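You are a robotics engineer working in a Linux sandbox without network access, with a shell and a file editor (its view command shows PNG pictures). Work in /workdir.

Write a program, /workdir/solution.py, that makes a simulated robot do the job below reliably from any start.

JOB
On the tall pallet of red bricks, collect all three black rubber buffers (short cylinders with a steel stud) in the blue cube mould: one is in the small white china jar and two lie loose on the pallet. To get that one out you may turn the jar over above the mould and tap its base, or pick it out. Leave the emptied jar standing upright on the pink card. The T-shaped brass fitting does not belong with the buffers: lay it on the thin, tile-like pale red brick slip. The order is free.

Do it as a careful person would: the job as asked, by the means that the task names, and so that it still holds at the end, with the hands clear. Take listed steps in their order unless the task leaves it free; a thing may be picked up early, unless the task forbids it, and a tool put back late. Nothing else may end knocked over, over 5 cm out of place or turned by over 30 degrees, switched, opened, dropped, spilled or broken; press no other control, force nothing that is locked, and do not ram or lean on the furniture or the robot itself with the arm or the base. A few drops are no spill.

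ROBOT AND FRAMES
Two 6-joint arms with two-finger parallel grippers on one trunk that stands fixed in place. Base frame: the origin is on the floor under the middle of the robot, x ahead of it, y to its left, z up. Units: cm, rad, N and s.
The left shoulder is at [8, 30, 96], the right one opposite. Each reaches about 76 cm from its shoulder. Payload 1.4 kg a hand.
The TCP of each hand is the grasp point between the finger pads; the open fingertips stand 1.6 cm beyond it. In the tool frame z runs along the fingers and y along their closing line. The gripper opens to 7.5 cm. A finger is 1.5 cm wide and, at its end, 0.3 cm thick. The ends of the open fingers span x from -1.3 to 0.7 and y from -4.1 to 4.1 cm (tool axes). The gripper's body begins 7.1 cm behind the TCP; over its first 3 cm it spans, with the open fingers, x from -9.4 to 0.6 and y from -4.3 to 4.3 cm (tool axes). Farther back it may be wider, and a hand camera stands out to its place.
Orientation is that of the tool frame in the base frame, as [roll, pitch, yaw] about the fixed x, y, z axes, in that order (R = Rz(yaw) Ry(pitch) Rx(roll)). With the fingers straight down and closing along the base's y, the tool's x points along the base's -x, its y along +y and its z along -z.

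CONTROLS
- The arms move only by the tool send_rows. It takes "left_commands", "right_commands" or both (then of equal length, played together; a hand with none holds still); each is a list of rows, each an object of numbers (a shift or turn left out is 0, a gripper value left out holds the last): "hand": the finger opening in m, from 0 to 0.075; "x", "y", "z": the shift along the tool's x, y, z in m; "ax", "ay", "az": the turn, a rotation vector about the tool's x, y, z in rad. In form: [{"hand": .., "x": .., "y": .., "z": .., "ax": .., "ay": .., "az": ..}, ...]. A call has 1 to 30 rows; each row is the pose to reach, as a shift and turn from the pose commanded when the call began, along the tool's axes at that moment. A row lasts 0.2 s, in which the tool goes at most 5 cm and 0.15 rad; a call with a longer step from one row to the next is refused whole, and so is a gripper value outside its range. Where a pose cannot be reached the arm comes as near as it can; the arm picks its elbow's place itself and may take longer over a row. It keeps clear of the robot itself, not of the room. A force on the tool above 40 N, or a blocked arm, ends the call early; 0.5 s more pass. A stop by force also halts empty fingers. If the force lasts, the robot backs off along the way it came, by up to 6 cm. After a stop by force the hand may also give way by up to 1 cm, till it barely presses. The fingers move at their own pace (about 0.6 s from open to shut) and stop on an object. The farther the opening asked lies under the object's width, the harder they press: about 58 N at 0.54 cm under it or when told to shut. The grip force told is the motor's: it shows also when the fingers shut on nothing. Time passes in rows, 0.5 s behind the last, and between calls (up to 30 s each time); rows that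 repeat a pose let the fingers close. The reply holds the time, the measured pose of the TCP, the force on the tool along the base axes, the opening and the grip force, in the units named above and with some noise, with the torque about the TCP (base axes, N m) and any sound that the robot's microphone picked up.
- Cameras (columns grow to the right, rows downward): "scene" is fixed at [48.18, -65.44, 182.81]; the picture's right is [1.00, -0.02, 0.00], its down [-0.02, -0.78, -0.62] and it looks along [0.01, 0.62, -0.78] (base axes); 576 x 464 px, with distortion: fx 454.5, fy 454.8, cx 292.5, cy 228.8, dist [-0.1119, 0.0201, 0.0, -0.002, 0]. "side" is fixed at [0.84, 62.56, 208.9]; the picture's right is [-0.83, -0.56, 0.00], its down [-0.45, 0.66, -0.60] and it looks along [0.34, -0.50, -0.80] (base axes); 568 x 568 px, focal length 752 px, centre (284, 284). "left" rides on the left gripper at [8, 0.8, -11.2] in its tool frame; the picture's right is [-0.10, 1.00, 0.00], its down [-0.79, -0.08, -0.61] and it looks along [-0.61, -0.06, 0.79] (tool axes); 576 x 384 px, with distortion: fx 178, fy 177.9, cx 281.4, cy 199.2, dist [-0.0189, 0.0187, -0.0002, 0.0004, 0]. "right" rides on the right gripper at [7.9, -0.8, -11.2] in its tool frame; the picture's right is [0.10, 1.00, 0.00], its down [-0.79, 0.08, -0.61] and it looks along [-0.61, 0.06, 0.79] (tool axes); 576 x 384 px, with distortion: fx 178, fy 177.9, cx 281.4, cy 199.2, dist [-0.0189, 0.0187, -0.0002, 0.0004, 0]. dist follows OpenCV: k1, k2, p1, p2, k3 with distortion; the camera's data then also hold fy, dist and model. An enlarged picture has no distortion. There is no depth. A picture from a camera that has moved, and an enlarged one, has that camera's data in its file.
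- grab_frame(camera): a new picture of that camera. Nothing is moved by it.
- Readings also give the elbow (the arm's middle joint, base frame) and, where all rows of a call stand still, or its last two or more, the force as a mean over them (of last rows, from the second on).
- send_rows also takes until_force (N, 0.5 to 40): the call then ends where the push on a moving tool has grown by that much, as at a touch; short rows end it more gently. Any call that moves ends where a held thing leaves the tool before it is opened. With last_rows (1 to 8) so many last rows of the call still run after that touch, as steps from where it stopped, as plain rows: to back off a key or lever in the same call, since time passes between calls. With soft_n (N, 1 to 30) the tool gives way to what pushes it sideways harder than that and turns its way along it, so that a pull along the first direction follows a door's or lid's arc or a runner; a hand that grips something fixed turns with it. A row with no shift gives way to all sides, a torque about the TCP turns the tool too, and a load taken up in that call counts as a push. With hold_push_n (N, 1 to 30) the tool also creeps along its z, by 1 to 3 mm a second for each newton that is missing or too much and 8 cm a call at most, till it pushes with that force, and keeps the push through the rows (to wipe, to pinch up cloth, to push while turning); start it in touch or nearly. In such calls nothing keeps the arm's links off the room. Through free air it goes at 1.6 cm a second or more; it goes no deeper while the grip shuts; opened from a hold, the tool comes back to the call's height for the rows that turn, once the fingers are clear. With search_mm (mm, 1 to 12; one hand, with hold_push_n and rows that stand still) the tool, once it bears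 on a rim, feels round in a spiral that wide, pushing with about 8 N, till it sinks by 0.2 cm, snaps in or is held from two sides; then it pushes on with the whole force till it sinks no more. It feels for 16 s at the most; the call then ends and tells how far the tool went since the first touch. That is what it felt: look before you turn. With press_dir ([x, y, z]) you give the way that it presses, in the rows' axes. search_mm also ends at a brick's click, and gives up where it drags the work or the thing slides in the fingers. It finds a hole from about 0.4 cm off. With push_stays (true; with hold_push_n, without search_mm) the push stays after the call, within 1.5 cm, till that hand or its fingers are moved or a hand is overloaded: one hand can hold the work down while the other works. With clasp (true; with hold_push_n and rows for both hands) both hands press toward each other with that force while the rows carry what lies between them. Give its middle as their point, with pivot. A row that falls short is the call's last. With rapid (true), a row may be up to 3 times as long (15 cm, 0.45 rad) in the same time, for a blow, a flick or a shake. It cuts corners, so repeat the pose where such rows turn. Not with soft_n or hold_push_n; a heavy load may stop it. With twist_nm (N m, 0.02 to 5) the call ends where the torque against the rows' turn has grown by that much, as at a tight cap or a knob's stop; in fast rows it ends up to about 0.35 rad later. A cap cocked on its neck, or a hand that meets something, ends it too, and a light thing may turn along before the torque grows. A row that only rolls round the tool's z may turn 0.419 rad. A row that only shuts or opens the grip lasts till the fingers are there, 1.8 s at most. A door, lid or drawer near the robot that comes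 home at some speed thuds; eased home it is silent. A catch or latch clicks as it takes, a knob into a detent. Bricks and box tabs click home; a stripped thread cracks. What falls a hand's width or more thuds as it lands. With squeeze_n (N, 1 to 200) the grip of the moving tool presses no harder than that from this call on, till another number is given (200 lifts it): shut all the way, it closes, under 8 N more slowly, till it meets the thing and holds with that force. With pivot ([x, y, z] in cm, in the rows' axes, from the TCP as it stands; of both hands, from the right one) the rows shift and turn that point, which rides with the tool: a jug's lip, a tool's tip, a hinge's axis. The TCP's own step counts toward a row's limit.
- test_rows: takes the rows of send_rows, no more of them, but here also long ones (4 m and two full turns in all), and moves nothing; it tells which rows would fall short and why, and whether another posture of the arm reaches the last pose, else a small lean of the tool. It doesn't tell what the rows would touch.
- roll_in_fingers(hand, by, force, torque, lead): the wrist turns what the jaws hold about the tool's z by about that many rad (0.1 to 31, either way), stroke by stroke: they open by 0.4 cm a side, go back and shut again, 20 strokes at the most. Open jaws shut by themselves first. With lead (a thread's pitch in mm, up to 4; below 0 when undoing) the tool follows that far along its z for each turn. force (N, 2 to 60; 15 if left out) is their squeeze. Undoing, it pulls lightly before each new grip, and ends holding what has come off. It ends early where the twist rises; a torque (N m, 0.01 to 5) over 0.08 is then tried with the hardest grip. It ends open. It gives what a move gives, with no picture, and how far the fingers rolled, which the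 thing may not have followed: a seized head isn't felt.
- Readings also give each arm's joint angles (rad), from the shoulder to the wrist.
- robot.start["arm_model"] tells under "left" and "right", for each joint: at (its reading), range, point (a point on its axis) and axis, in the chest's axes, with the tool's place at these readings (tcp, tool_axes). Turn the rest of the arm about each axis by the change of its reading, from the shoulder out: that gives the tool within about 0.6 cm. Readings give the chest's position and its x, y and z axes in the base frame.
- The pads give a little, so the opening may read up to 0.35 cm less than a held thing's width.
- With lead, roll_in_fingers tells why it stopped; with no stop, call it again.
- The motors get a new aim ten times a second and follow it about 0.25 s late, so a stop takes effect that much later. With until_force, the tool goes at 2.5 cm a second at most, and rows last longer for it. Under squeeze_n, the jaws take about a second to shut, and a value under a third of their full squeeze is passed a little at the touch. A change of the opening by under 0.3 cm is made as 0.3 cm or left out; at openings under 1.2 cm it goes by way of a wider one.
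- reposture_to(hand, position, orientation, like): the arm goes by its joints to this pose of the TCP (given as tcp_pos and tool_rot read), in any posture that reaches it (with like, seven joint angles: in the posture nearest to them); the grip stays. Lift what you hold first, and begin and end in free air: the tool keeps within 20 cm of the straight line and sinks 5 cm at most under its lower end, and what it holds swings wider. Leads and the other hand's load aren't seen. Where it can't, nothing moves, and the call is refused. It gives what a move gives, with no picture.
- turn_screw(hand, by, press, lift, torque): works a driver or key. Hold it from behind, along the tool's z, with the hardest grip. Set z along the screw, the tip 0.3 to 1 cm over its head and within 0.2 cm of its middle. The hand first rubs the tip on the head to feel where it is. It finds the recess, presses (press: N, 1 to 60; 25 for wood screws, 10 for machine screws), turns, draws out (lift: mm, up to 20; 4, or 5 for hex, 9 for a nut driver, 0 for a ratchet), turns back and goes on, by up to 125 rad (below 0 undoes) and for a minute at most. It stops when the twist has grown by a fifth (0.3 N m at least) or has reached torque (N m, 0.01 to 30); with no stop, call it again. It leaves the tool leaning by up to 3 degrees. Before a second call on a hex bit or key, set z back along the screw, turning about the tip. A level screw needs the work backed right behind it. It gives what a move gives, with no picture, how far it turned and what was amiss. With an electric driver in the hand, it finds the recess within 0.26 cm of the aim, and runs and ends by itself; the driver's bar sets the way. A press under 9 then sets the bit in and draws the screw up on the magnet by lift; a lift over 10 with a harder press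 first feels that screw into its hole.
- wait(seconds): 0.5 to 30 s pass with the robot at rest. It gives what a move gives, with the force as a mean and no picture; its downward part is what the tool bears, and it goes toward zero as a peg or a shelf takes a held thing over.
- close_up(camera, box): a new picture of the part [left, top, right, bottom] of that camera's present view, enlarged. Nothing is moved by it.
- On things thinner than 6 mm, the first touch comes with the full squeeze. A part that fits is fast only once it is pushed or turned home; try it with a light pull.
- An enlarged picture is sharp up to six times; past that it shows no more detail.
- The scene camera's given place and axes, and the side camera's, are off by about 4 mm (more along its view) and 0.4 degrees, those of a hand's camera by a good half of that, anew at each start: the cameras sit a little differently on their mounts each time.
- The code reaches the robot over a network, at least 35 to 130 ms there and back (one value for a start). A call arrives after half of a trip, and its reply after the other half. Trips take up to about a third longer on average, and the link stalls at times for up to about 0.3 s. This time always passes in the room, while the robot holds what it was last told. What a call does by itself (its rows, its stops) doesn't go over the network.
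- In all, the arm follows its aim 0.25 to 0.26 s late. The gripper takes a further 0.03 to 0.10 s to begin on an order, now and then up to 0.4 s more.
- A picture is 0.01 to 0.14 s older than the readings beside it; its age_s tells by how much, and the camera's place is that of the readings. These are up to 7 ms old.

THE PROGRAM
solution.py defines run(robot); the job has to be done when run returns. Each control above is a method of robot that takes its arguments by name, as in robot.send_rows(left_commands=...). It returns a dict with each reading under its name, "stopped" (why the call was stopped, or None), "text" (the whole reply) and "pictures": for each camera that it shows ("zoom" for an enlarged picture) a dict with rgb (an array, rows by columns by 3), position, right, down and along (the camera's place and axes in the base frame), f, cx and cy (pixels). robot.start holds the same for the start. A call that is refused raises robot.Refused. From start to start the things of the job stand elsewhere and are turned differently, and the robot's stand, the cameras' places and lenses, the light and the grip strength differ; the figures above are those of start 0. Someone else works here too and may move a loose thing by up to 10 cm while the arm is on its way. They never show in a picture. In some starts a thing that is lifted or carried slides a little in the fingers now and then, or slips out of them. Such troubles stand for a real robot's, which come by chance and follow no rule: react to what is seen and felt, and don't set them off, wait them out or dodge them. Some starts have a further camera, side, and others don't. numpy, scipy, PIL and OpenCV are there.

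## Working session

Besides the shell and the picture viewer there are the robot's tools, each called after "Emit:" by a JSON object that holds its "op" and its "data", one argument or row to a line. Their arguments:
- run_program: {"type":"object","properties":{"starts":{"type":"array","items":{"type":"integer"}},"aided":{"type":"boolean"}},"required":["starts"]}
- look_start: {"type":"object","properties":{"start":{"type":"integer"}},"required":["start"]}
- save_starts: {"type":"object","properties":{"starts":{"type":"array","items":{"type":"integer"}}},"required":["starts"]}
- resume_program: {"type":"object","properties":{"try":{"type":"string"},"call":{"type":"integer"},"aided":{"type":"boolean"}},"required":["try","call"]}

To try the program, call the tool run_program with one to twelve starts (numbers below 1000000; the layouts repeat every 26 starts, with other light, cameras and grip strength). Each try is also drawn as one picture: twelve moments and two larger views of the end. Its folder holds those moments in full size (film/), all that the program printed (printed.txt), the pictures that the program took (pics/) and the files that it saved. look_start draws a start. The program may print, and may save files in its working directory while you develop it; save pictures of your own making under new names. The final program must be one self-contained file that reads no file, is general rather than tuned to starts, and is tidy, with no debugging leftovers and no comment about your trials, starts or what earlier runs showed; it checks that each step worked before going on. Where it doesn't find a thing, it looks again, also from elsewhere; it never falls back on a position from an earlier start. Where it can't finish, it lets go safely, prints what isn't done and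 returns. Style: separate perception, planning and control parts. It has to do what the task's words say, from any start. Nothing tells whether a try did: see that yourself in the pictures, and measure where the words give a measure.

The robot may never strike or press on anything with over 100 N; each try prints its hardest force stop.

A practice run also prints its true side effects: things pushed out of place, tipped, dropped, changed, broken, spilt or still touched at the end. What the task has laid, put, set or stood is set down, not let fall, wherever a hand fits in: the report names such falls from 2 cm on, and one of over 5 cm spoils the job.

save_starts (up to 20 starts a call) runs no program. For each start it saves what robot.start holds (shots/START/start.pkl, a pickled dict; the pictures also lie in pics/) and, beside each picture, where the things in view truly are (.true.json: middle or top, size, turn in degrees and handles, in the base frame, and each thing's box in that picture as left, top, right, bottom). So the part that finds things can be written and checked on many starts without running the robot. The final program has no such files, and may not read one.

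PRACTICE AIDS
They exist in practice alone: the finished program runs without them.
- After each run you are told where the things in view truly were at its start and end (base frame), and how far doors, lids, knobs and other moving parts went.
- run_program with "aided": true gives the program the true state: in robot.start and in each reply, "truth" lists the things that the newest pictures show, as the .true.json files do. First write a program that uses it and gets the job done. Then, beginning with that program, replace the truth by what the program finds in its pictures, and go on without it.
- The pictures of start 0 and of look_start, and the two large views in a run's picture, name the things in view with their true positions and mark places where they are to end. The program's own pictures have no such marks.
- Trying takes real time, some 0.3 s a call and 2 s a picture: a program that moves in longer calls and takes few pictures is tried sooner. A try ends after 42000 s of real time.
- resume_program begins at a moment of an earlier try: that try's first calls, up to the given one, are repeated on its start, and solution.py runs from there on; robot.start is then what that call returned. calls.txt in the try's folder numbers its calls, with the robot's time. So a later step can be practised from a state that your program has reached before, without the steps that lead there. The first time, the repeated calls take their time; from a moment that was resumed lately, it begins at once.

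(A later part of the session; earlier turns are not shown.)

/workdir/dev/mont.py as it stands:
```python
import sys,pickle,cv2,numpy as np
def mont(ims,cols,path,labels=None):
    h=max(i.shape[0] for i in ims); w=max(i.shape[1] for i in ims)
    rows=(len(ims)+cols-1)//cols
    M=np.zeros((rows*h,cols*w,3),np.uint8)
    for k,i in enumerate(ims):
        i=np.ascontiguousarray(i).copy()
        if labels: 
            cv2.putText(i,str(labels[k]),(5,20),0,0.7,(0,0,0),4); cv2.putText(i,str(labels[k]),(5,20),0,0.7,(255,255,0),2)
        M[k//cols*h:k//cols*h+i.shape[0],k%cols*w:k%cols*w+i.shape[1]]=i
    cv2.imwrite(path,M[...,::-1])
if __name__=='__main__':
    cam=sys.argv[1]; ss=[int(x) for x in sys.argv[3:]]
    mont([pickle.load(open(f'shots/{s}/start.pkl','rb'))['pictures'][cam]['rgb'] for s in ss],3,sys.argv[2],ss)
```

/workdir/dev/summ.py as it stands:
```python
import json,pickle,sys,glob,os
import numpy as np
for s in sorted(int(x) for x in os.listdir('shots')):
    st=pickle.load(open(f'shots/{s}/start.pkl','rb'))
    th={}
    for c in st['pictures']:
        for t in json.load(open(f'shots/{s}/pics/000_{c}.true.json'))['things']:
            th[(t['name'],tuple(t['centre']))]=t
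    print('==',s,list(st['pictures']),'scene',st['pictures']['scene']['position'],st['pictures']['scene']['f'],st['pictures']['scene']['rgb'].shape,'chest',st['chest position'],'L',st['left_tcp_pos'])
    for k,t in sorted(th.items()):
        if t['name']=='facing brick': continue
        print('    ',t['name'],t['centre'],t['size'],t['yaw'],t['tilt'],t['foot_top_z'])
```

View /workdir/v/a.png

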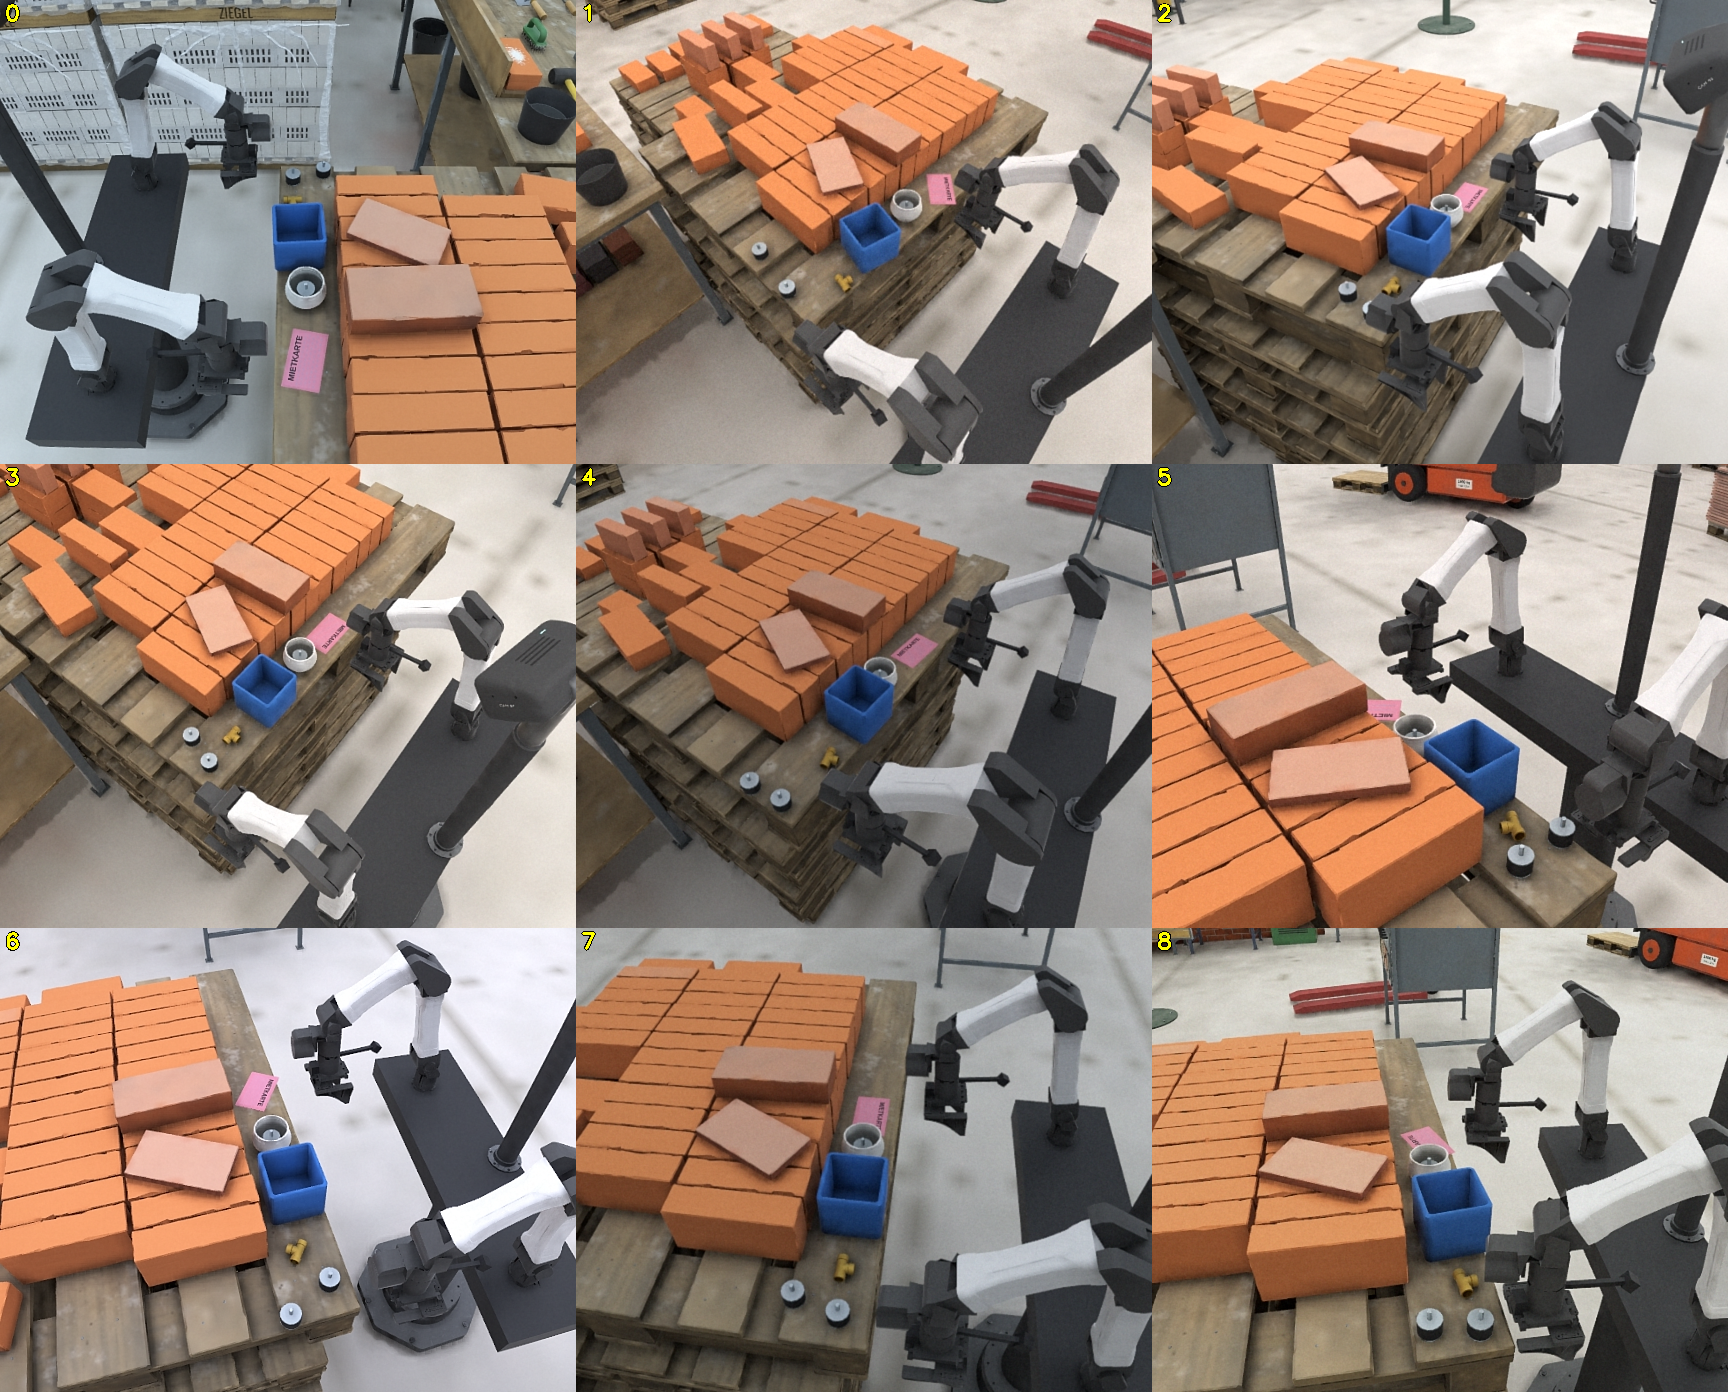

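View /workdir/v/b.png

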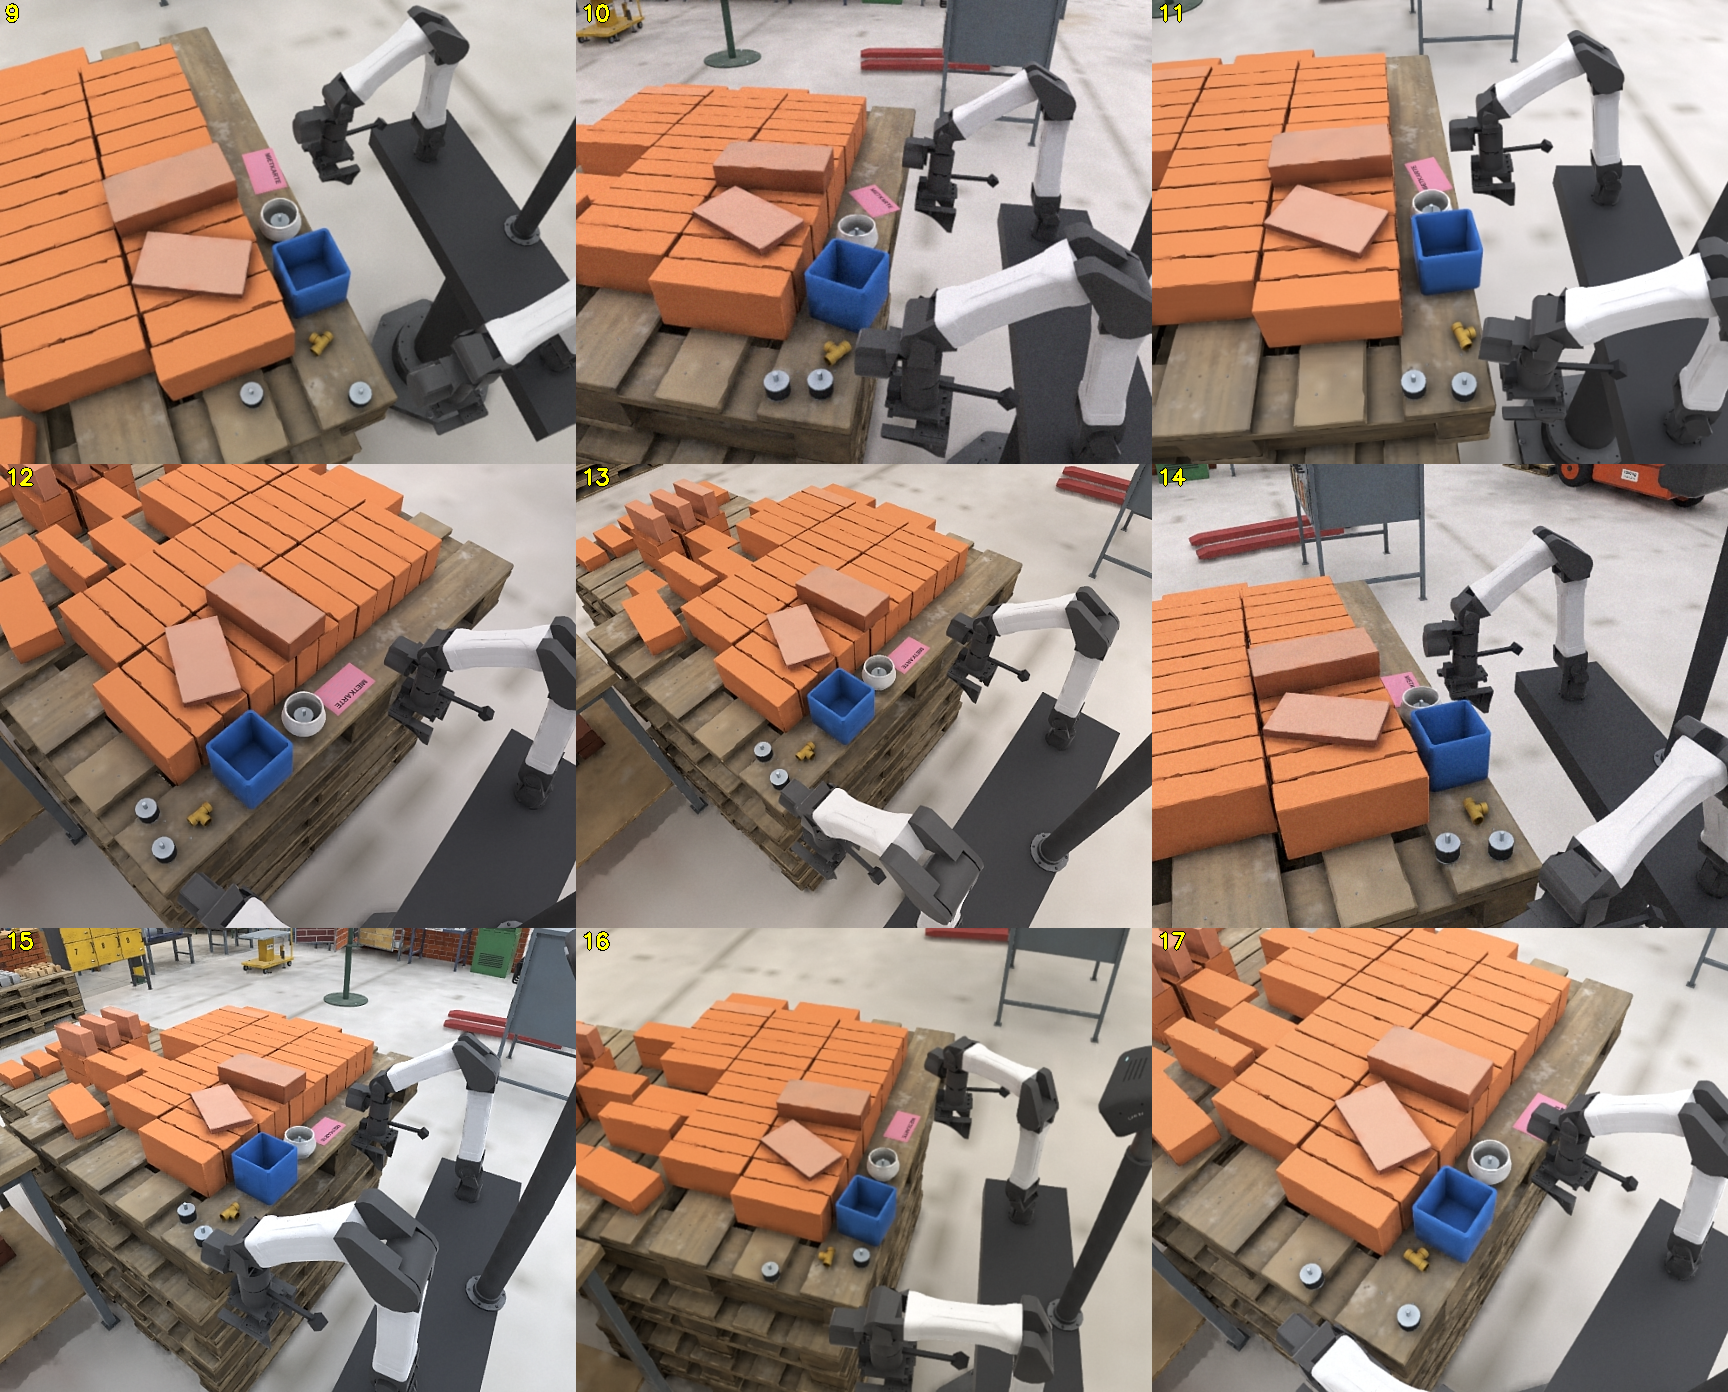

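View /workdir/v/c.png

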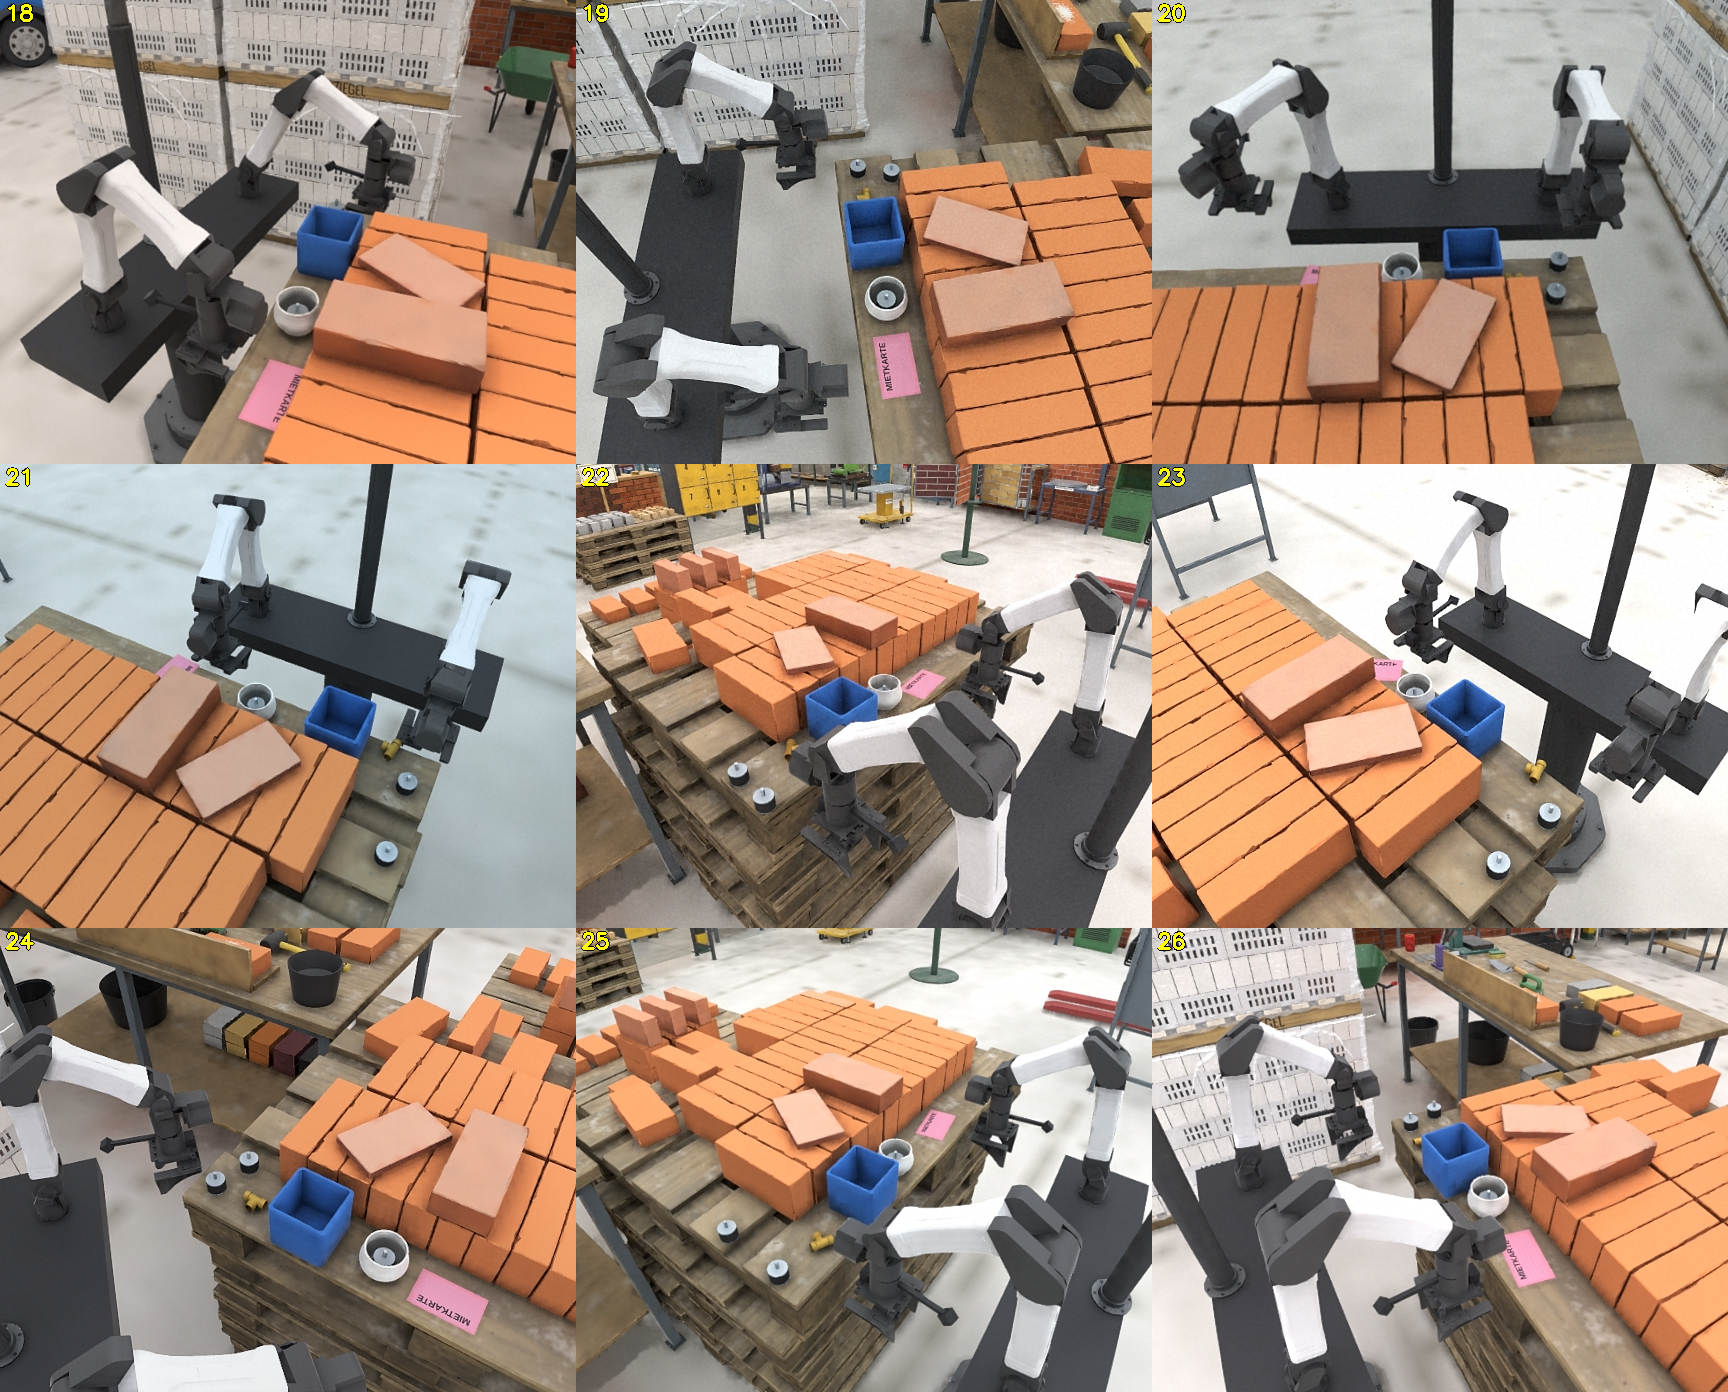

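```bash
cd /workdir
cat > solution.py <<'E'
import numpy as np, cv2, pickle
def proj(p,X):
    d=np.asarray(X,float)-p['position']
    x,y,z=d@p['right'],d@p['down'],d@p['along']
    x/=z;y/=z
    if 'dist' in p:
        k=p['dist']; r2=x*x+y*y; s=1+k[0]*r2+k[1]*r2*r2
        x*=s;y*=s
    return p['cx']+p['f']*x,p['cy']+p['f']*y,z
def zoom(robot,cam,X,rad):
    p=robot.start['pictures'][cam]
    u,v,z=proj(p,X); h=rad*p['f']/z
    try:
        r=robot.close_up(camera=cam,box=[int(u-h),int(v-h),int(u+h),int(v+h)])
        q=r['pictures']['zoom']; print(cam,X,{k:(v if k!='rgb' else v.shape) for k,v in q.items()}); print(r['text'][:300])
    except robot.Refused as e: print('refused',e)
def run(robot):
    s=robot.start
    print(s.keys())
    for cam in ('scene','side'):
        for h in ('left','right'):
            zoom(robot,cam,np.array(s[h+'_tcp_pos'])+[0,0,7],12)
    for t in s['truth'] if isinstance(s['truth'],list) else []:
        if t['name'] in ('sugar bowl','brass tee','empty cube mould'):
            zoom(robot,'scene',t['centre'],10)
    print(str(s['truth'])[:500])
    r=robot.send_rows(left_commands=[{'z':-0.01*i} for i in range(1,6)])
    print(r['text']); print(r.keys()); print(list(r['pictures']))
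    r=robot.test_rows(left_commands=[{'z':-0.03*i} for i in range(1,8)])
    print(r)
E
```

```text
(no output)
```

Emit:
{"op": "run_program", "data": {
  "starts": [7],
  "aided": true
}}

```text
start 7: the program ran to its end; ended at 2 s after 9 calls; force stops 0; side effects: none; picture: runs/003_start7/film.png
truly, at the start (base frame, cm): rubber buffer middle [52.8, -9.5, 97.7], turned 90.0 degrees; empty cube mould middle [52.4, 5.5, 99.9], turned 90.0 degrees; rubber buffer middle [52.0, 27.5, 96.9], turned 90.0 degrees; rubber buffer middle [60.1, 25.0, 96.9], turned 90.0 degrees; sugar bowl middle [52.8, -9.5, 97.7], turned 90.0 degrees; index card middle [52.7, -22.5, 94.6], turned 90.0 degrees; brass tee middle [52.3, 18.5, 95.5], turned 90.0 degrees; brick slip middle [72.8, -1.1, 106.6], turned 151.0 degrees; facing brick middle [71.9, -25.2, 100.0], turned 180.0 degrees; facing brick middle [72.2, -31.8, 100.1], turned 179.0 degrees; facing brick middle [71.8, -38.4, 100.1], turned 180.0 degrees; facing brick middle [71.9, -18.6, 100.1], turned 179.0 degrees
truly, at the end (base frame, cm): rubber buffer middle [52.8, -9.5, 97.7], turned 90.0 degrees; empty cube mould middle [52.4, 5.5, 99.9], turned 90.0 degrees; rubber buffer middle [52.0, 27.5, 96.9], turned 90.0 degrees; rubber buffer middle [60.1, 25.0, 96.9], turned 90.0 degrees; sugar bowl middle [52.8, -9.5, 97.7], turned 90.0 degrees; index card middle [52.7, -22.5, 94.6], turned 90.0 degrees; brass tee middle [52.3, 18.5, 95.5], turned 90.0 degrees; brick slip middle [72.8, -1.1, 106.6], turned 151.0 degrees; facing brick middle [71.9, -25.2, 100.0], turned 180.0 degrees; facing brick middle [72.2, -31.8, 100.1], turned 179.0 degrees; facing brick middle [71.8, -38.4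, 100.1], turned 180.0 degrees; facing brick middle [71.9, -18.6, 100.1], turned 179.0 degrees
_finger_force', 'left_joint angles', 'left_elbow', 'right_tcp_pos', 'right_tool_rot', 'right_force', 'right_torque', 'right_gripper_width', 'right_finger_force', 'right_joint angles', 'right_elbow', "left joints allow a turn about the tool's z of", 'chest position', 'chest axes', 'truth', 'pictures'])
[]
{'stopped': None, 'text': 'left hand would fall short: row 4, 5, 6, 7 (row 4: joint 4 at its end (1 is at the shoulder); short by 1.8 cm and 0.0 rad; no clear posture reaches the last pose from here; it does with the tool turned by [0.0, -0.524, 0.0] rad about the base axes)', 'left hand would fall short': 'row 4, 5, 6, 7 (row 4: joint 4 at its end (1 is at the shoulder); short by 1.8 cm and 0.0 rad; no clear posture reaches the last pose from here; it does with the tool turned by [0.0, -0.524, 0.0] rad about the base axes)', 'truth': [{'name': 'rubber buffer', 'centre': [52.8, -9.5, 97.7], 'size': [3.9, 3.9, 4.8], 'yaw': 90.0, 'tilt': 0, 'foot_top_z': [95.3, 100.1]}, {'name': 'empty cube mould', 'centre': [52.4, 5.5, 99.9], 'size': [11.6, 11.6, 10.8], 'yaw': 90.0, 'tilt': 0, 'foot_top_z': [94.5, 105.3]}, {'name': 'rubber buffer', 'centre': [52.0, 27.5, 96.9], 'size': [3.9, 3.9, 4.8], 'yaw': 90.0, 'tilt': 0, 'foot_top_z': [94.5, 99.3]}, {'name': 'rubber buffer', 'centre': [60.1, 25.0, 96.9], 'size': [3.9, 3.9, 4.8], 'yaw': 90.0, 'tilt': 0, 'foot_top_z': [94.5, 99.3]}, {'name': 'sugar bowl', 'centre': [52.8, -9.5, 97.7], 'size': [8.9, 8.9, 6.5], 'yaw': 90.0, 'tilt': 0, 'foot_top_z': [94.5, 101.0]}, {'name': 'index card', 'centre': [52.7, -22.5, 94.6], 'size': [12.7, 7.6, 0.2], 'yaw': 90.0, 'tilt': 0, 'foot_top_z': [94.5, 94.7]}, {'name': 'brass tee', 'centre': [52.3, 18.5, 95.5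], 'size': [4.7, 3.4, 2.1], 'yaw': 90.0, 'tilt': 0, 'foot_top_z': [94.5, 96.6]}, {'name': 'brick slip', 'centre': [72.8, -1.1, 106.6], 'size': [20.0, 11.2, 1.8], 'yaw': 151.0, 'tilt': 0, 'foot_top_z': [105.7, 107.5]}, {'name': 'facing brick', 'centre': [71.9, -25.2, 100.0], 'size': [23.8, 11.0, 6.4], 'yaw': 180.0, 'tilt': 90, 'foot_top_z': [94.5, 105.5]}, {'name': 'facing brick', 'centre': [72.2, -31.8, 100.1], 'size': [23.8, 11.2, 6.4], 'yaw': 179.0, 'tilt': 90, 'foot_top_z': [94.5, 105.7]}, {'name': 'facing brick', 'centre': [71.8, -38.4, 100.1], 'size': [23.8, 11.2, 6.4], 'yaw': 180.0, 'tilt': 90, 'foot_top_z': [94.5, 105.7]}, {'name': 'facing brick', 'centre': [71.9, -18.6, 100.1], 'size': [23.8, 11.2, 6.4], 'yaw': 179.0, 'tilt': 90, 'foot_top_z': [94.5, 105.7]}], 'pictures': {}}
```

```bash
cd /workdir; R=runs/003_start7; ls $R $R/pics $R/film; cut -c1-700 $R/printed.txt | head -70; cat $R/calls.txt; python3 - <<'E'
import sys; sys.path.insert(0,'dev')
from mont import mont
import glob,cv2
fs=sorted(glob.glob('runs/003_start7/pics/*zoom*.png'))
print(fs)
mont([cv2.imread(f)[...,::-1] for f in fs],3,'v/a.png')
E
```

```text
runs/003_start7:
calls.txt
film
film.png
pics
printed.txt
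solution.py

runs/003_start7/film:
00_0s.png
01_0s.png
02_0s.png
03_0s.png
04_0s.png
05_0s.png
06_2s.png
07_2s.png
08_2s.png
09_2s.png
10_2s.png
11_2s.png

runs/003_start7/pics:
000_left.json
000_left.png
000_right.json
000_right.png
000_scene.json
000_scene.png
000_side.json
000_side.png
001_zoom.json
001_zoom.png
002_zoom.json
002_zoom.png
003_zoom.json
003_zoom.png
004_zoom.json
004_zoom.png
005_zoom.json
005_zoom.png
006_zoom.json
006_zoom.png
dict_keys(['stopped', 'text', 'clock', 'left_tcp_pos', 'left_tool_rot', 'left_force', 'left_torque', 'left_gripper_width', 'left_finger_force', 'left_joint angles', 'left_elbow', 'right_tcp_pos', 'right_tool_rot', 'right_force', 'right_torque', 'right_gripper_width', 'right_finger_force', 'right_joint angles', 'right_elbow', 'chest position', 'chest axes', 'truth', 'pictures', 'arm_model'])
refused 497 is not a number from 0 to 464
scene [ 30.91 -30.29  95.53] {'position': array([ 41.62,  65.19, 176.02]), 'right': array([-0.9917, -0.1286,  0.    ]), 'down': array([-0.0938,  0.7234, -0.684 ]), 'along': array([ 0.088 , -0.6783, -0.7295]), 'f': 2330.8, 'cx': -148.9, 'cy': 482.4, 'age_s': 0.073, 'rgb': (461, 576, 3)}
4.49 times; it has an f, cx and cy of its own
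side [30.84 30.29 95.42] {'position': array([  1.15, -85.37, 189.24]), 'right': array([ 0.8768, -0.4808,  0.    ]), 'down': array([-0.3213, -0.586 , -0.7439]), 'along': array([ 0.3577,  0.6523, -0.6683]), 'f': 3517.5, 'cx': 987.2, 'cy': 464.3, 'age_s': 0.106, 'rgb': (568, 568, 3)}
4.51 times; it has an f, cx and cy of its own
side [ 30.91 -30.29  95.53] {'position': array([  1.15, -85.37, 189.24]), 'right': array([ 0.8768, -0.4808,  0.    ]), 'down': array([-0.3213, -0.586 , -0.7439]), 'along': array([ 0.3577,  0.6523, -0.6683]), 'f': 2591.8, 'cx': 295.6, 'cy': -375.3, 'age_s': 0.11, 'rgb': (568, 568, 3)}
3.32 times; it has an f, cx and cy of its own
scene [52.4, 5.5, 99.9] {'position': array([ 41.62,  65.19, 176.02]), 'right': array([-0.9917, -0.1286,  0.    ]), 'down': array([-0.0938,  0.7234, -0.684 ]), 'along': array([ 0.088 , -0.6783, -0.7295]), 'f': 2224.4, 'cx': 361.0, 'cy': 50.6, 'age_s': 0.083, 'rgb': (461, 576, 3)}
4.29 times; it has an f, cx and cy of its own
scene [52.8, -9.5, 97.7] {'position': array([ 41.62,  65.19, 176.02]), 'right': array([-0.9917, -0.1286,  0.    ]), 'down': array([-0.0938,  0.7234, -0.684 ]), 'along': array([ 0.088 , -0.6783, -0.7295]), 'f': 2485.9, 'cx': 323.8, 'cy': 267.9, 'age_s': 0.086, 'rgb': (461, 576, 3)}
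4.79 times; it has an f, cx and cy of its own
scene [52.3, 18.5, 95.5] {'position': array([ 41.62,  65.19, 176.02]), 'right': array([-0.9917, -0.1286,  0.    ]), 'down': array([-0.0938,  0.7234, -0.684 ]), 'along': array([ 0.088 , -0.6783, -0.7295]), 'f': 2053.5, 'cx': 393.9, 'cy': -226.7, 'age_s': 0.089, 'rgb': (461, 576, 3)}
3.96 times; it has an f, cx and cy of its own
[{'name': 'rubber buffer', 'centre': [52.8, -9.5, 97.7], 'size': [3.9, 3.9, 4.8], 'yaw': 90.0, 'tilt': 0, 'foot_top_z': [95.3, 100.1]}, {'name': 'empty cube mould', 'centre': [52.4, 5.5, 99.9], 'size': [11.6, 11.6, 10.8], 'yaw': 90.0, 'tilt': 0, 'foot_top_z': [94.5, 105.3]}, {'name': 'rubber buffer', 'centre': [52.0, 27.5, 96.9], 'size': [3.9, 3.9, 4.8], 'yaw': 90.0, 'tilt': 0, 'foot_top_z': [94.5, 99.3]}, {'name': 'rubber buffer', 'centre': [60.1, 25.0, 96.9], 'size': [3.9, 3.9, 4.8], 'yaw': 90
clock: 2.0
left_tcp_pos: [30.76, 30.32, 92.94]
left_tool_rot: [3.133, 0.0, -3.138]
left_force: [-1.7, 0.4, -1.2]
left_torque: [-0.02, -0.04, 0.03]
left_gripper_width: 7.5
left_finger_force: 0.2
left_joint angles: [-0.007, 0.094, 0.0, 1.929, 1.119, 1.58, -0.003]
left_elbow: [10.51, 29.99, 122.29]
right_tcp_pos: [30.91, -30.32, 88.53]
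right_tool_rot: [-3.135, 0.016, 3.14]
right_force: [0.8, 0.2, -0.2]
right_torque: [-0.03, 0.01, 0.0]
right_gripper_width: 7.5
right_finger_force: 0.1
right_joint angles: [-0.007, 0.136, 0.0, 2.063, 0.927, 1.578, -0.005]
right_elbow: [11.62, -30.0, 122.22]
left joints allow a turn about the tool's z of: [2.094, -2.094]
chest position: [0.01, 0.0, 95.98]
chest axes: [[1.0, 0.0, 0.0], [0.0, 1.0, 0.0], [0.0, 0.0, 1.0]]
dict_keys(['stopped', 'text', 'clock', 'left_tcp_pos', 'left_tool_rot', 'left_force', 'left_torque', 'left_gripper_width', 'left_finger_force', 'left_joint angles', 'left_elbow', 'right_tcp_pos', 'right_tool_rot', 'right_force', 'right_torque', 'right_gripper_width', 'right_finger_force', 'right_joint angles', 'right_elbow', "left joints allow a turn about the tool's z of", 'chest position', 'chest axes', 'truth', 'pictures'])
[]
{'stopped': None, 'text': 'left hand would fall short: row 4, 5, 6, 7 (row 4: joint 4 at its end (1 is at the shoulder); short by 1.8 cm and 0.0 rad; no clear posture reaches the last pose from here; it does with the tool turned by [0.0, -0.524, 0.0] rad about the base axes)', 'left hand would fall short': 'row 4, 5, 6, 7 (row 4: joint 4 at its end (1 is at the shoulder); short by 1.8 cm and 0.0 rad; no clear posture reaches the last pose from here; it does with the tool turned by [0.0, -0.524, 0.0] rad about the base axes)', 'truth': [{'name': 'rubber buffer', 'centre': [52.8, -9.5, 97.7], 'size': [3.9, 3.9, 4.8], 'yaw': 90.0, 'tilt': 0, 'foot_top_z': [95.3, 100.1]}, {'name': 'empty cube mo
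1 0.1 s close_up
2 0.2 s close_up
3 0.3 s close_up
4 0.3 s close_up
5 0.4 s close_up
6 0.5 s close_up
7 2.0 s send_rows
8 2.1 s test_rows
['runs/003_start7/pics/001_zoom.png', 'runs/003_start7/pics/002_zoom.png', 'runs/003_start7/pics/003_zoom.png', 'runs/003_start7/pics/004_zoom.png', 'runs/003_start7/pics/005_zoom.png', 'runs/003_start7/pics/006_zoom.png']
```

View /workdir/v/a.png

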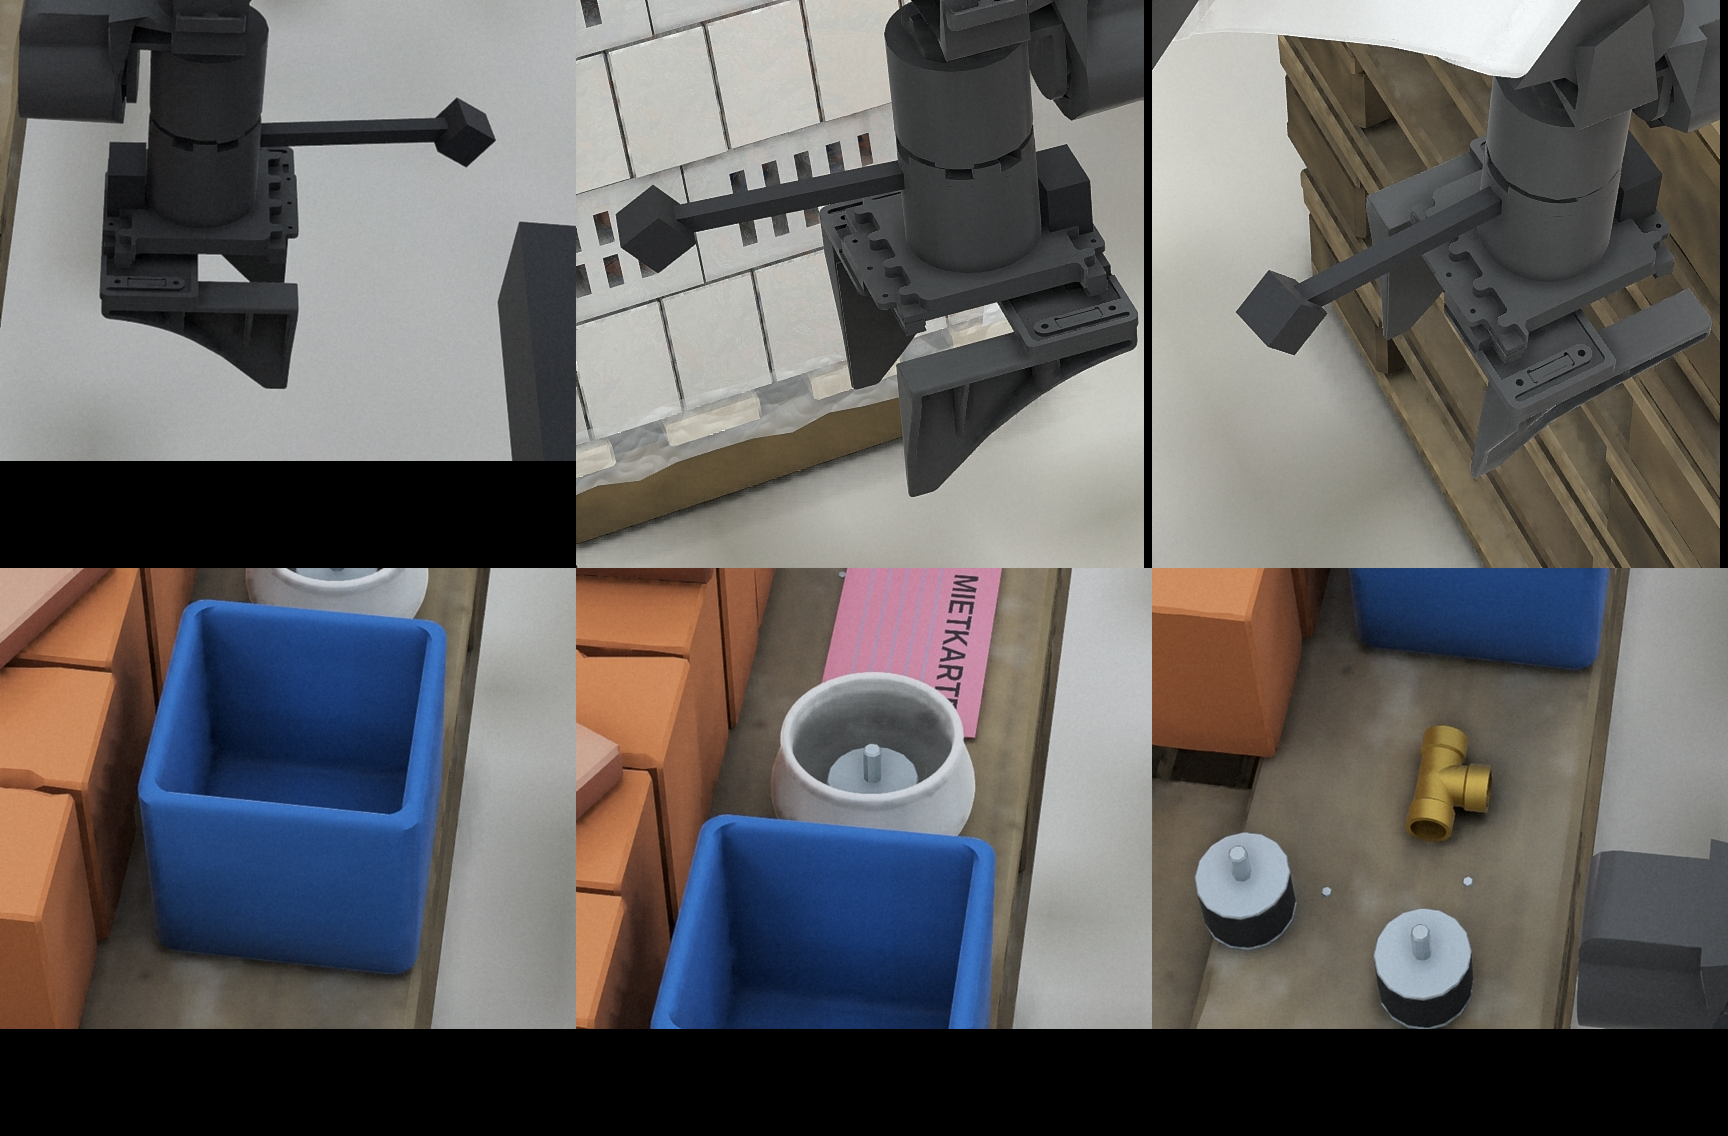

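```bash
cd /workdir; cat > dev/kin.py <<'E'
import numpy as np
from scipy.spatial.transform import Rotation
UP = np.array([0.0, 0.0, 1.0])

def unit(v):
    v = np.asarray(v, float)
    return v / np.linalg.norm(v, axis=-1, keepdims=True)

def turn(vector):
    return Rotation.from_rotvec(vector).as_matrix()

def turn_of(matrix):
    return Rotation.from_matrix(matrix).as_rotvec()

def pose(position, axes):
    T = np.eye(4)
    T[:3, :3], T[:3, 3] = axes, position
    return T

def tool_axes(heading, tilt, roll=0.0):
    down = np.diag([-1.0, 1.0, -1.0])
    return turn([0, 0, heading]) @ turn([0, -tilt, 0]) @ down @ turn([0, 0, roll])

class ArmModel:
    """yaw, shoulder, elbow, wrist pitch, wrist yaw, roll"""
    def __init__(self, model, chest):
        keep = [i for i, (lo, hi) in enumerate(model['range']) if hi > lo]
        self.keep = keep
        self.at = np.array(model['at'])[keep]
        self.range = np.array(model['range'])[keep]
        self.points = np.array(model['point'])[keep] + chest
        self.axes = unit(np.array(model['axis'])[keep])
        self.home = pose(np.array(model['tcp']) + chest, Rotation.from_matrix(np.array(model['tool_axes']).T).as_matrix())

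    def frames(self, q):
        T = np.eye(4); out = []
        for p, a, d in zip(self.points, self.axes, q - self.at):
            R = turn(a * d)
            T = T @ pose(p - R @ p, R)
            out.append(T)
        return out

    def fk(self, q):
        return self.frames(q)[-1] @ self.home
E
python3 - <<'E'
import sys; sys.path.insert(0,'dev')
from kin import *
import pickle
np.set_printoptions(precision=3,suppress=True)
for s in (0,14,16):
  st=pickle.load(open(f'shots/{s}/start.pkl','rb'))
  for h in ('left','right'):
    m=ArmModel(st['arm_model'][h],np.array(st['chest position']))
    q=np.array([0,0,0,0,np.pi/2,0])
    F=m.frames(q)
    print(s,h)
    print(np.array([np.r_[(F[i]@np.r_[m.points[i],1])[:3],F[i][:3,:3]@m.axes[i]] for i in range(6)]))
    print(m.fk(q)[:3])
E
```

```text
0 left
[[  6.01   30.     91.9     0.      0.     -1.   ]
 [  8.01   30.001  95.99    0.      1.     -0.   ]
 [  8.011  30.001 122.389   0.      1.     -0.   ]
 [  2.011  29.999 146.883   0.      1.      0.   ]
 [ -1.947  30.002 154.286  -1.      0.     -0.   ]
 [  2.004  29.996 157.813   0.      0.     -1.   ]]
[[  1.      0.     -0.      6.409]
 [ -0.      1.     -0.     30.002]
 [  0.      0.      1.    170.918]]
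0 right
[[  6.01  -30.     91.9     0.      0.      1.   ]
 [  8.01  -30.     95.99    0.      1.     -0.   ]
 [  8.009 -30.002 122.395   0.      1.     -0.   ]
 [  2.018 -29.998 146.895   0.      1.     -0.   ]
 [ -1.94  -29.999 154.291   1.     -0.      0.   ]
 [  2.015 -30.006 157.825  -0.      0.      1.   ]]
[[  1.     -0.     -0.      6.406]
 [  0.      1.      0.    -30.004]
 [  0.     -0.      1.    170.918]]
14 left
[[  5.99   30.02   91.9     0.      0.     -1.   ]
 [  7.993  30.019  95.99   -0.      1.     -0.   ]
 [  7.995  30.021 122.391  -0.      1.     -0.   ]
 [  1.999  30.021 146.888  -0.      1.      0.   ]
 [ -1.948  30.017 154.283  -1.     -0.      0.   ]
 [  1.999  30.024 157.818  -0.      0.     -1.   ]]
[[  1.      0.      0.      6.407]
 [ -0.      1.     -0.     30.016]
 [ -0.      0.      1.    170.913]]
14 right
[[  5.99  -29.98   91.9     0.      0.      1.   ]
 [  7.99  -29.979  95.99   -0.      1.     -0.   ]
 [  7.992 -29.98  122.392  -0.      1.      0.   ]
 [  1.995 -29.974 146.898  -0.      1.      0.   ]
 [ -1.948 -29.982 154.292   1.      0.      0.   ]
 [  1.995 -29.977 157.828  -0.     -0.      1.   ]]
[[  1.     -0.     -0.      6.394]
 [  0.      1.     -0.    -29.974]
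 [  0.      0.      1.    170.922]]
16 left
[[  6.     29.99   91.91    0.      0.     -1.   ]
 [  8.     29.983  96.      0.      1.     -0.   ]
 [  7.995  29.987 122.402   0.      1.     -0.   ]
 [  2.     29.986 146.91    0.      1.     -0.   ]
 [ -1.946  29.993 154.306  -1.      0.      0.   ]
 [  2.005  29.989 157.841  -0.     -0.     -1.   ]]
[[  1.      0.      0.      6.411]
 [ -0.      1.      0.     29.992]
 [ -0.     -0.      1.    170.94 ]]
16 right
[[  6.    -30.01   91.91    0.      0.      1.   ]
 [  8.004 -30.006  96.     -0.      1.     -0.   ]
 [  8.004 -30.007 122.397  -0.      1.      0.   ]
 [  2.006 -30.006 146.896  -0.      1.      0.   ]
 [ -1.936 -30.01  154.293   1.      0.     -0.   ]
 [  2.005 -30.01  157.817   0.      0.      1.   ]]
[[  1.      0.      0.      6.414]
 [ -0.      1.      0.    -30.004]
 [ -0.     -0.      1.    170.924]]
```

```bash
cd /workdir; cat >> dev/kin.py <<'E'

class Kin:
    def __init__(self, model, chest):
        m = ArmModel(model, chest)
        self.m = m
        self.range = m.range
        self.keep = m.keep
        zero = np.array([0, 0, 0, 0, np.pi / 2, 0])
        F = m.frames(zero)
        P = np.array([(F[i] @ np.r_[m.points[i], 1])[:3] for i in range(6)])
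        self.sign = np.sign(m.axes[0][2])
        self.base = np.array([P[0, 0], P[0, 1], P[1, 2]])
        self.offset = P[1, 0] - P[0, 0]
        self.upper = P[2, 2] - P[1, 2]
        self.fore = np.linalg.norm(P[3] - P[2])
        self.crook = np.arctan2(P[2, 0] - P[3, 0], P[3, 2] - P[2, 2])
        self.link = P[4, 2] - P[3, 2]
        self.hand = m.fk(zero)[:3, 3] - np.array([P[5, 0], P[5, 1], P[4, 2]])
    def ik(self, p, R):
        w = p - R @ self.hand - self.base
        yaw = np.arctan2(w[..., 1], w[..., 0])
        c, s = np.cos(yaw)[..., None], np.sin(yaw)[..., None]
        row0 = c * R[..., 0, :] + s * R[..., 1, :]
        row1 = c * R[..., 1, :] - s * R[..., 0, :]
        side = -np.arcsin(np.clip(row1[..., 2], -1, 1))
        pitch = np.arctan2(row0[..., 2], R[..., 2, 2]) % (2 * np.pi)
        roll = np.arctan2(row1[..., 0], row1[..., 1])
        r = np.hypot(w[..., 0], w[..., 1]) - self.offset - self.link * np.sin(pitch)
        z = w[..., 2] - self.link * np.cos(pitch)
        span = np.hypot(r, z)
        bend = np.arccos(np.clip((span**2 - self.upper**2 - self.fore**2) / (2 * self.upper * self.fore), -1, 1))
        shoulder = np.arctan2(r, z) - np.arctan2(self.fore * np.sin(bend), self.upper + self.fore * np.cos(bend))
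        elbow = bend + self.crook
        q = np.stack([self.sign * yaw, shoulder, elbow, pitch - shoulder - elbow, np.pi / 2 + self.sign * side, self.sign * roll], -1)
        return q, self.upper + self.fore - span
    def ok(self,p,R,slack=0.5,m=0.05):
        q,s=self.ik(p,R)
        return (s>slack)&np.all((q>self.range[:,0]+m)&(q<self.range[:,1]-m),-1)
E
python3 - <<'E'
import sys; sys.path.insert(0,'dev')
from kin import *
import pickle
np.set_printoptions(precision=3,suppress=True,linewidth=200)
st=pickle.load(open(f'shots/0/start.pkl','rb'))
for h in ('left','right'):
    k=Kin(st['arm_model'][h],np.array(st['chest position']))
    q=np.array([.3,.7,1.2,.6,1.2,.5]); T=k.m.fk(q); print(k.ik(T[:3,3],T[:3,:3]), k.hand)
k=Kin(st['arm_model']['left'],np.array(st['chest position']))
rs=range(25,78,3)
print('   ',*['%3d'%r for r in rs])
for z in (96,99,102,105,108,111,114,118,122,126,130):
    row=[]
    for r in rs:
        t=[t for t in range(-10,100) if k.ok(np.array([6+r,30,z]),tool_axes(0,np.radians(t)))]
        row.append('%3d'%t[0] if t else '  -')
    print('%3d'%z,*row)
E
```

```text
(array([0.3, 0.7, 1.2, 0.6, 1.2, 0.5]), np.float64(5.82138468485298)) [ 4.406  0.006 16.632]
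(array([0.3, 0.7, 1.2, 0.6, 1.2, 0.5]), np.float64(5.833660749284)) [ 4.391  0.002 16.627]
     25  28  31  34  37  40  43  46  49  52  55  58  61  64  67  70  73  76
 96 -10 -10  -9  -6  -3   1   5  10  16  22  29  35  41  48  55  63  72  84
 99  -8  -6  -3  -1   2   6   9  14  20  26  32  38  44  51  58  65  74  87
102   0   1   3   5   8  11  14  18  24  30  36  42  48  54  61  68  77  90
105   8   8   9  11  13  16  19  23  28  34  40  46  52  58  64  72  81  94
108  15  15  16  17  19  21  24  28  33  39  44  50  56  62  68  76  85   -
111  22  22  22  23  24  26  29  33  39  44  49  54  60  66  72  80  89   -
114  29  28  28  29  30  32  35  39  44  49  54  59  64  70  77  84  94   -
118  37  36  36  37  38  40  43  47  51  56  61  65  71  76  83  91   -   -
122  45  44  44  45  46  48  52  55  59  63  68  72  77  83  90  99   -   -
126  53  52  52  53  54  57  60  64  67  71  75  80  85  91  98   -   -   -
130  61  60  60  62  64  66  69  72  75  79  83  87  93  99   -   -   -   -
```

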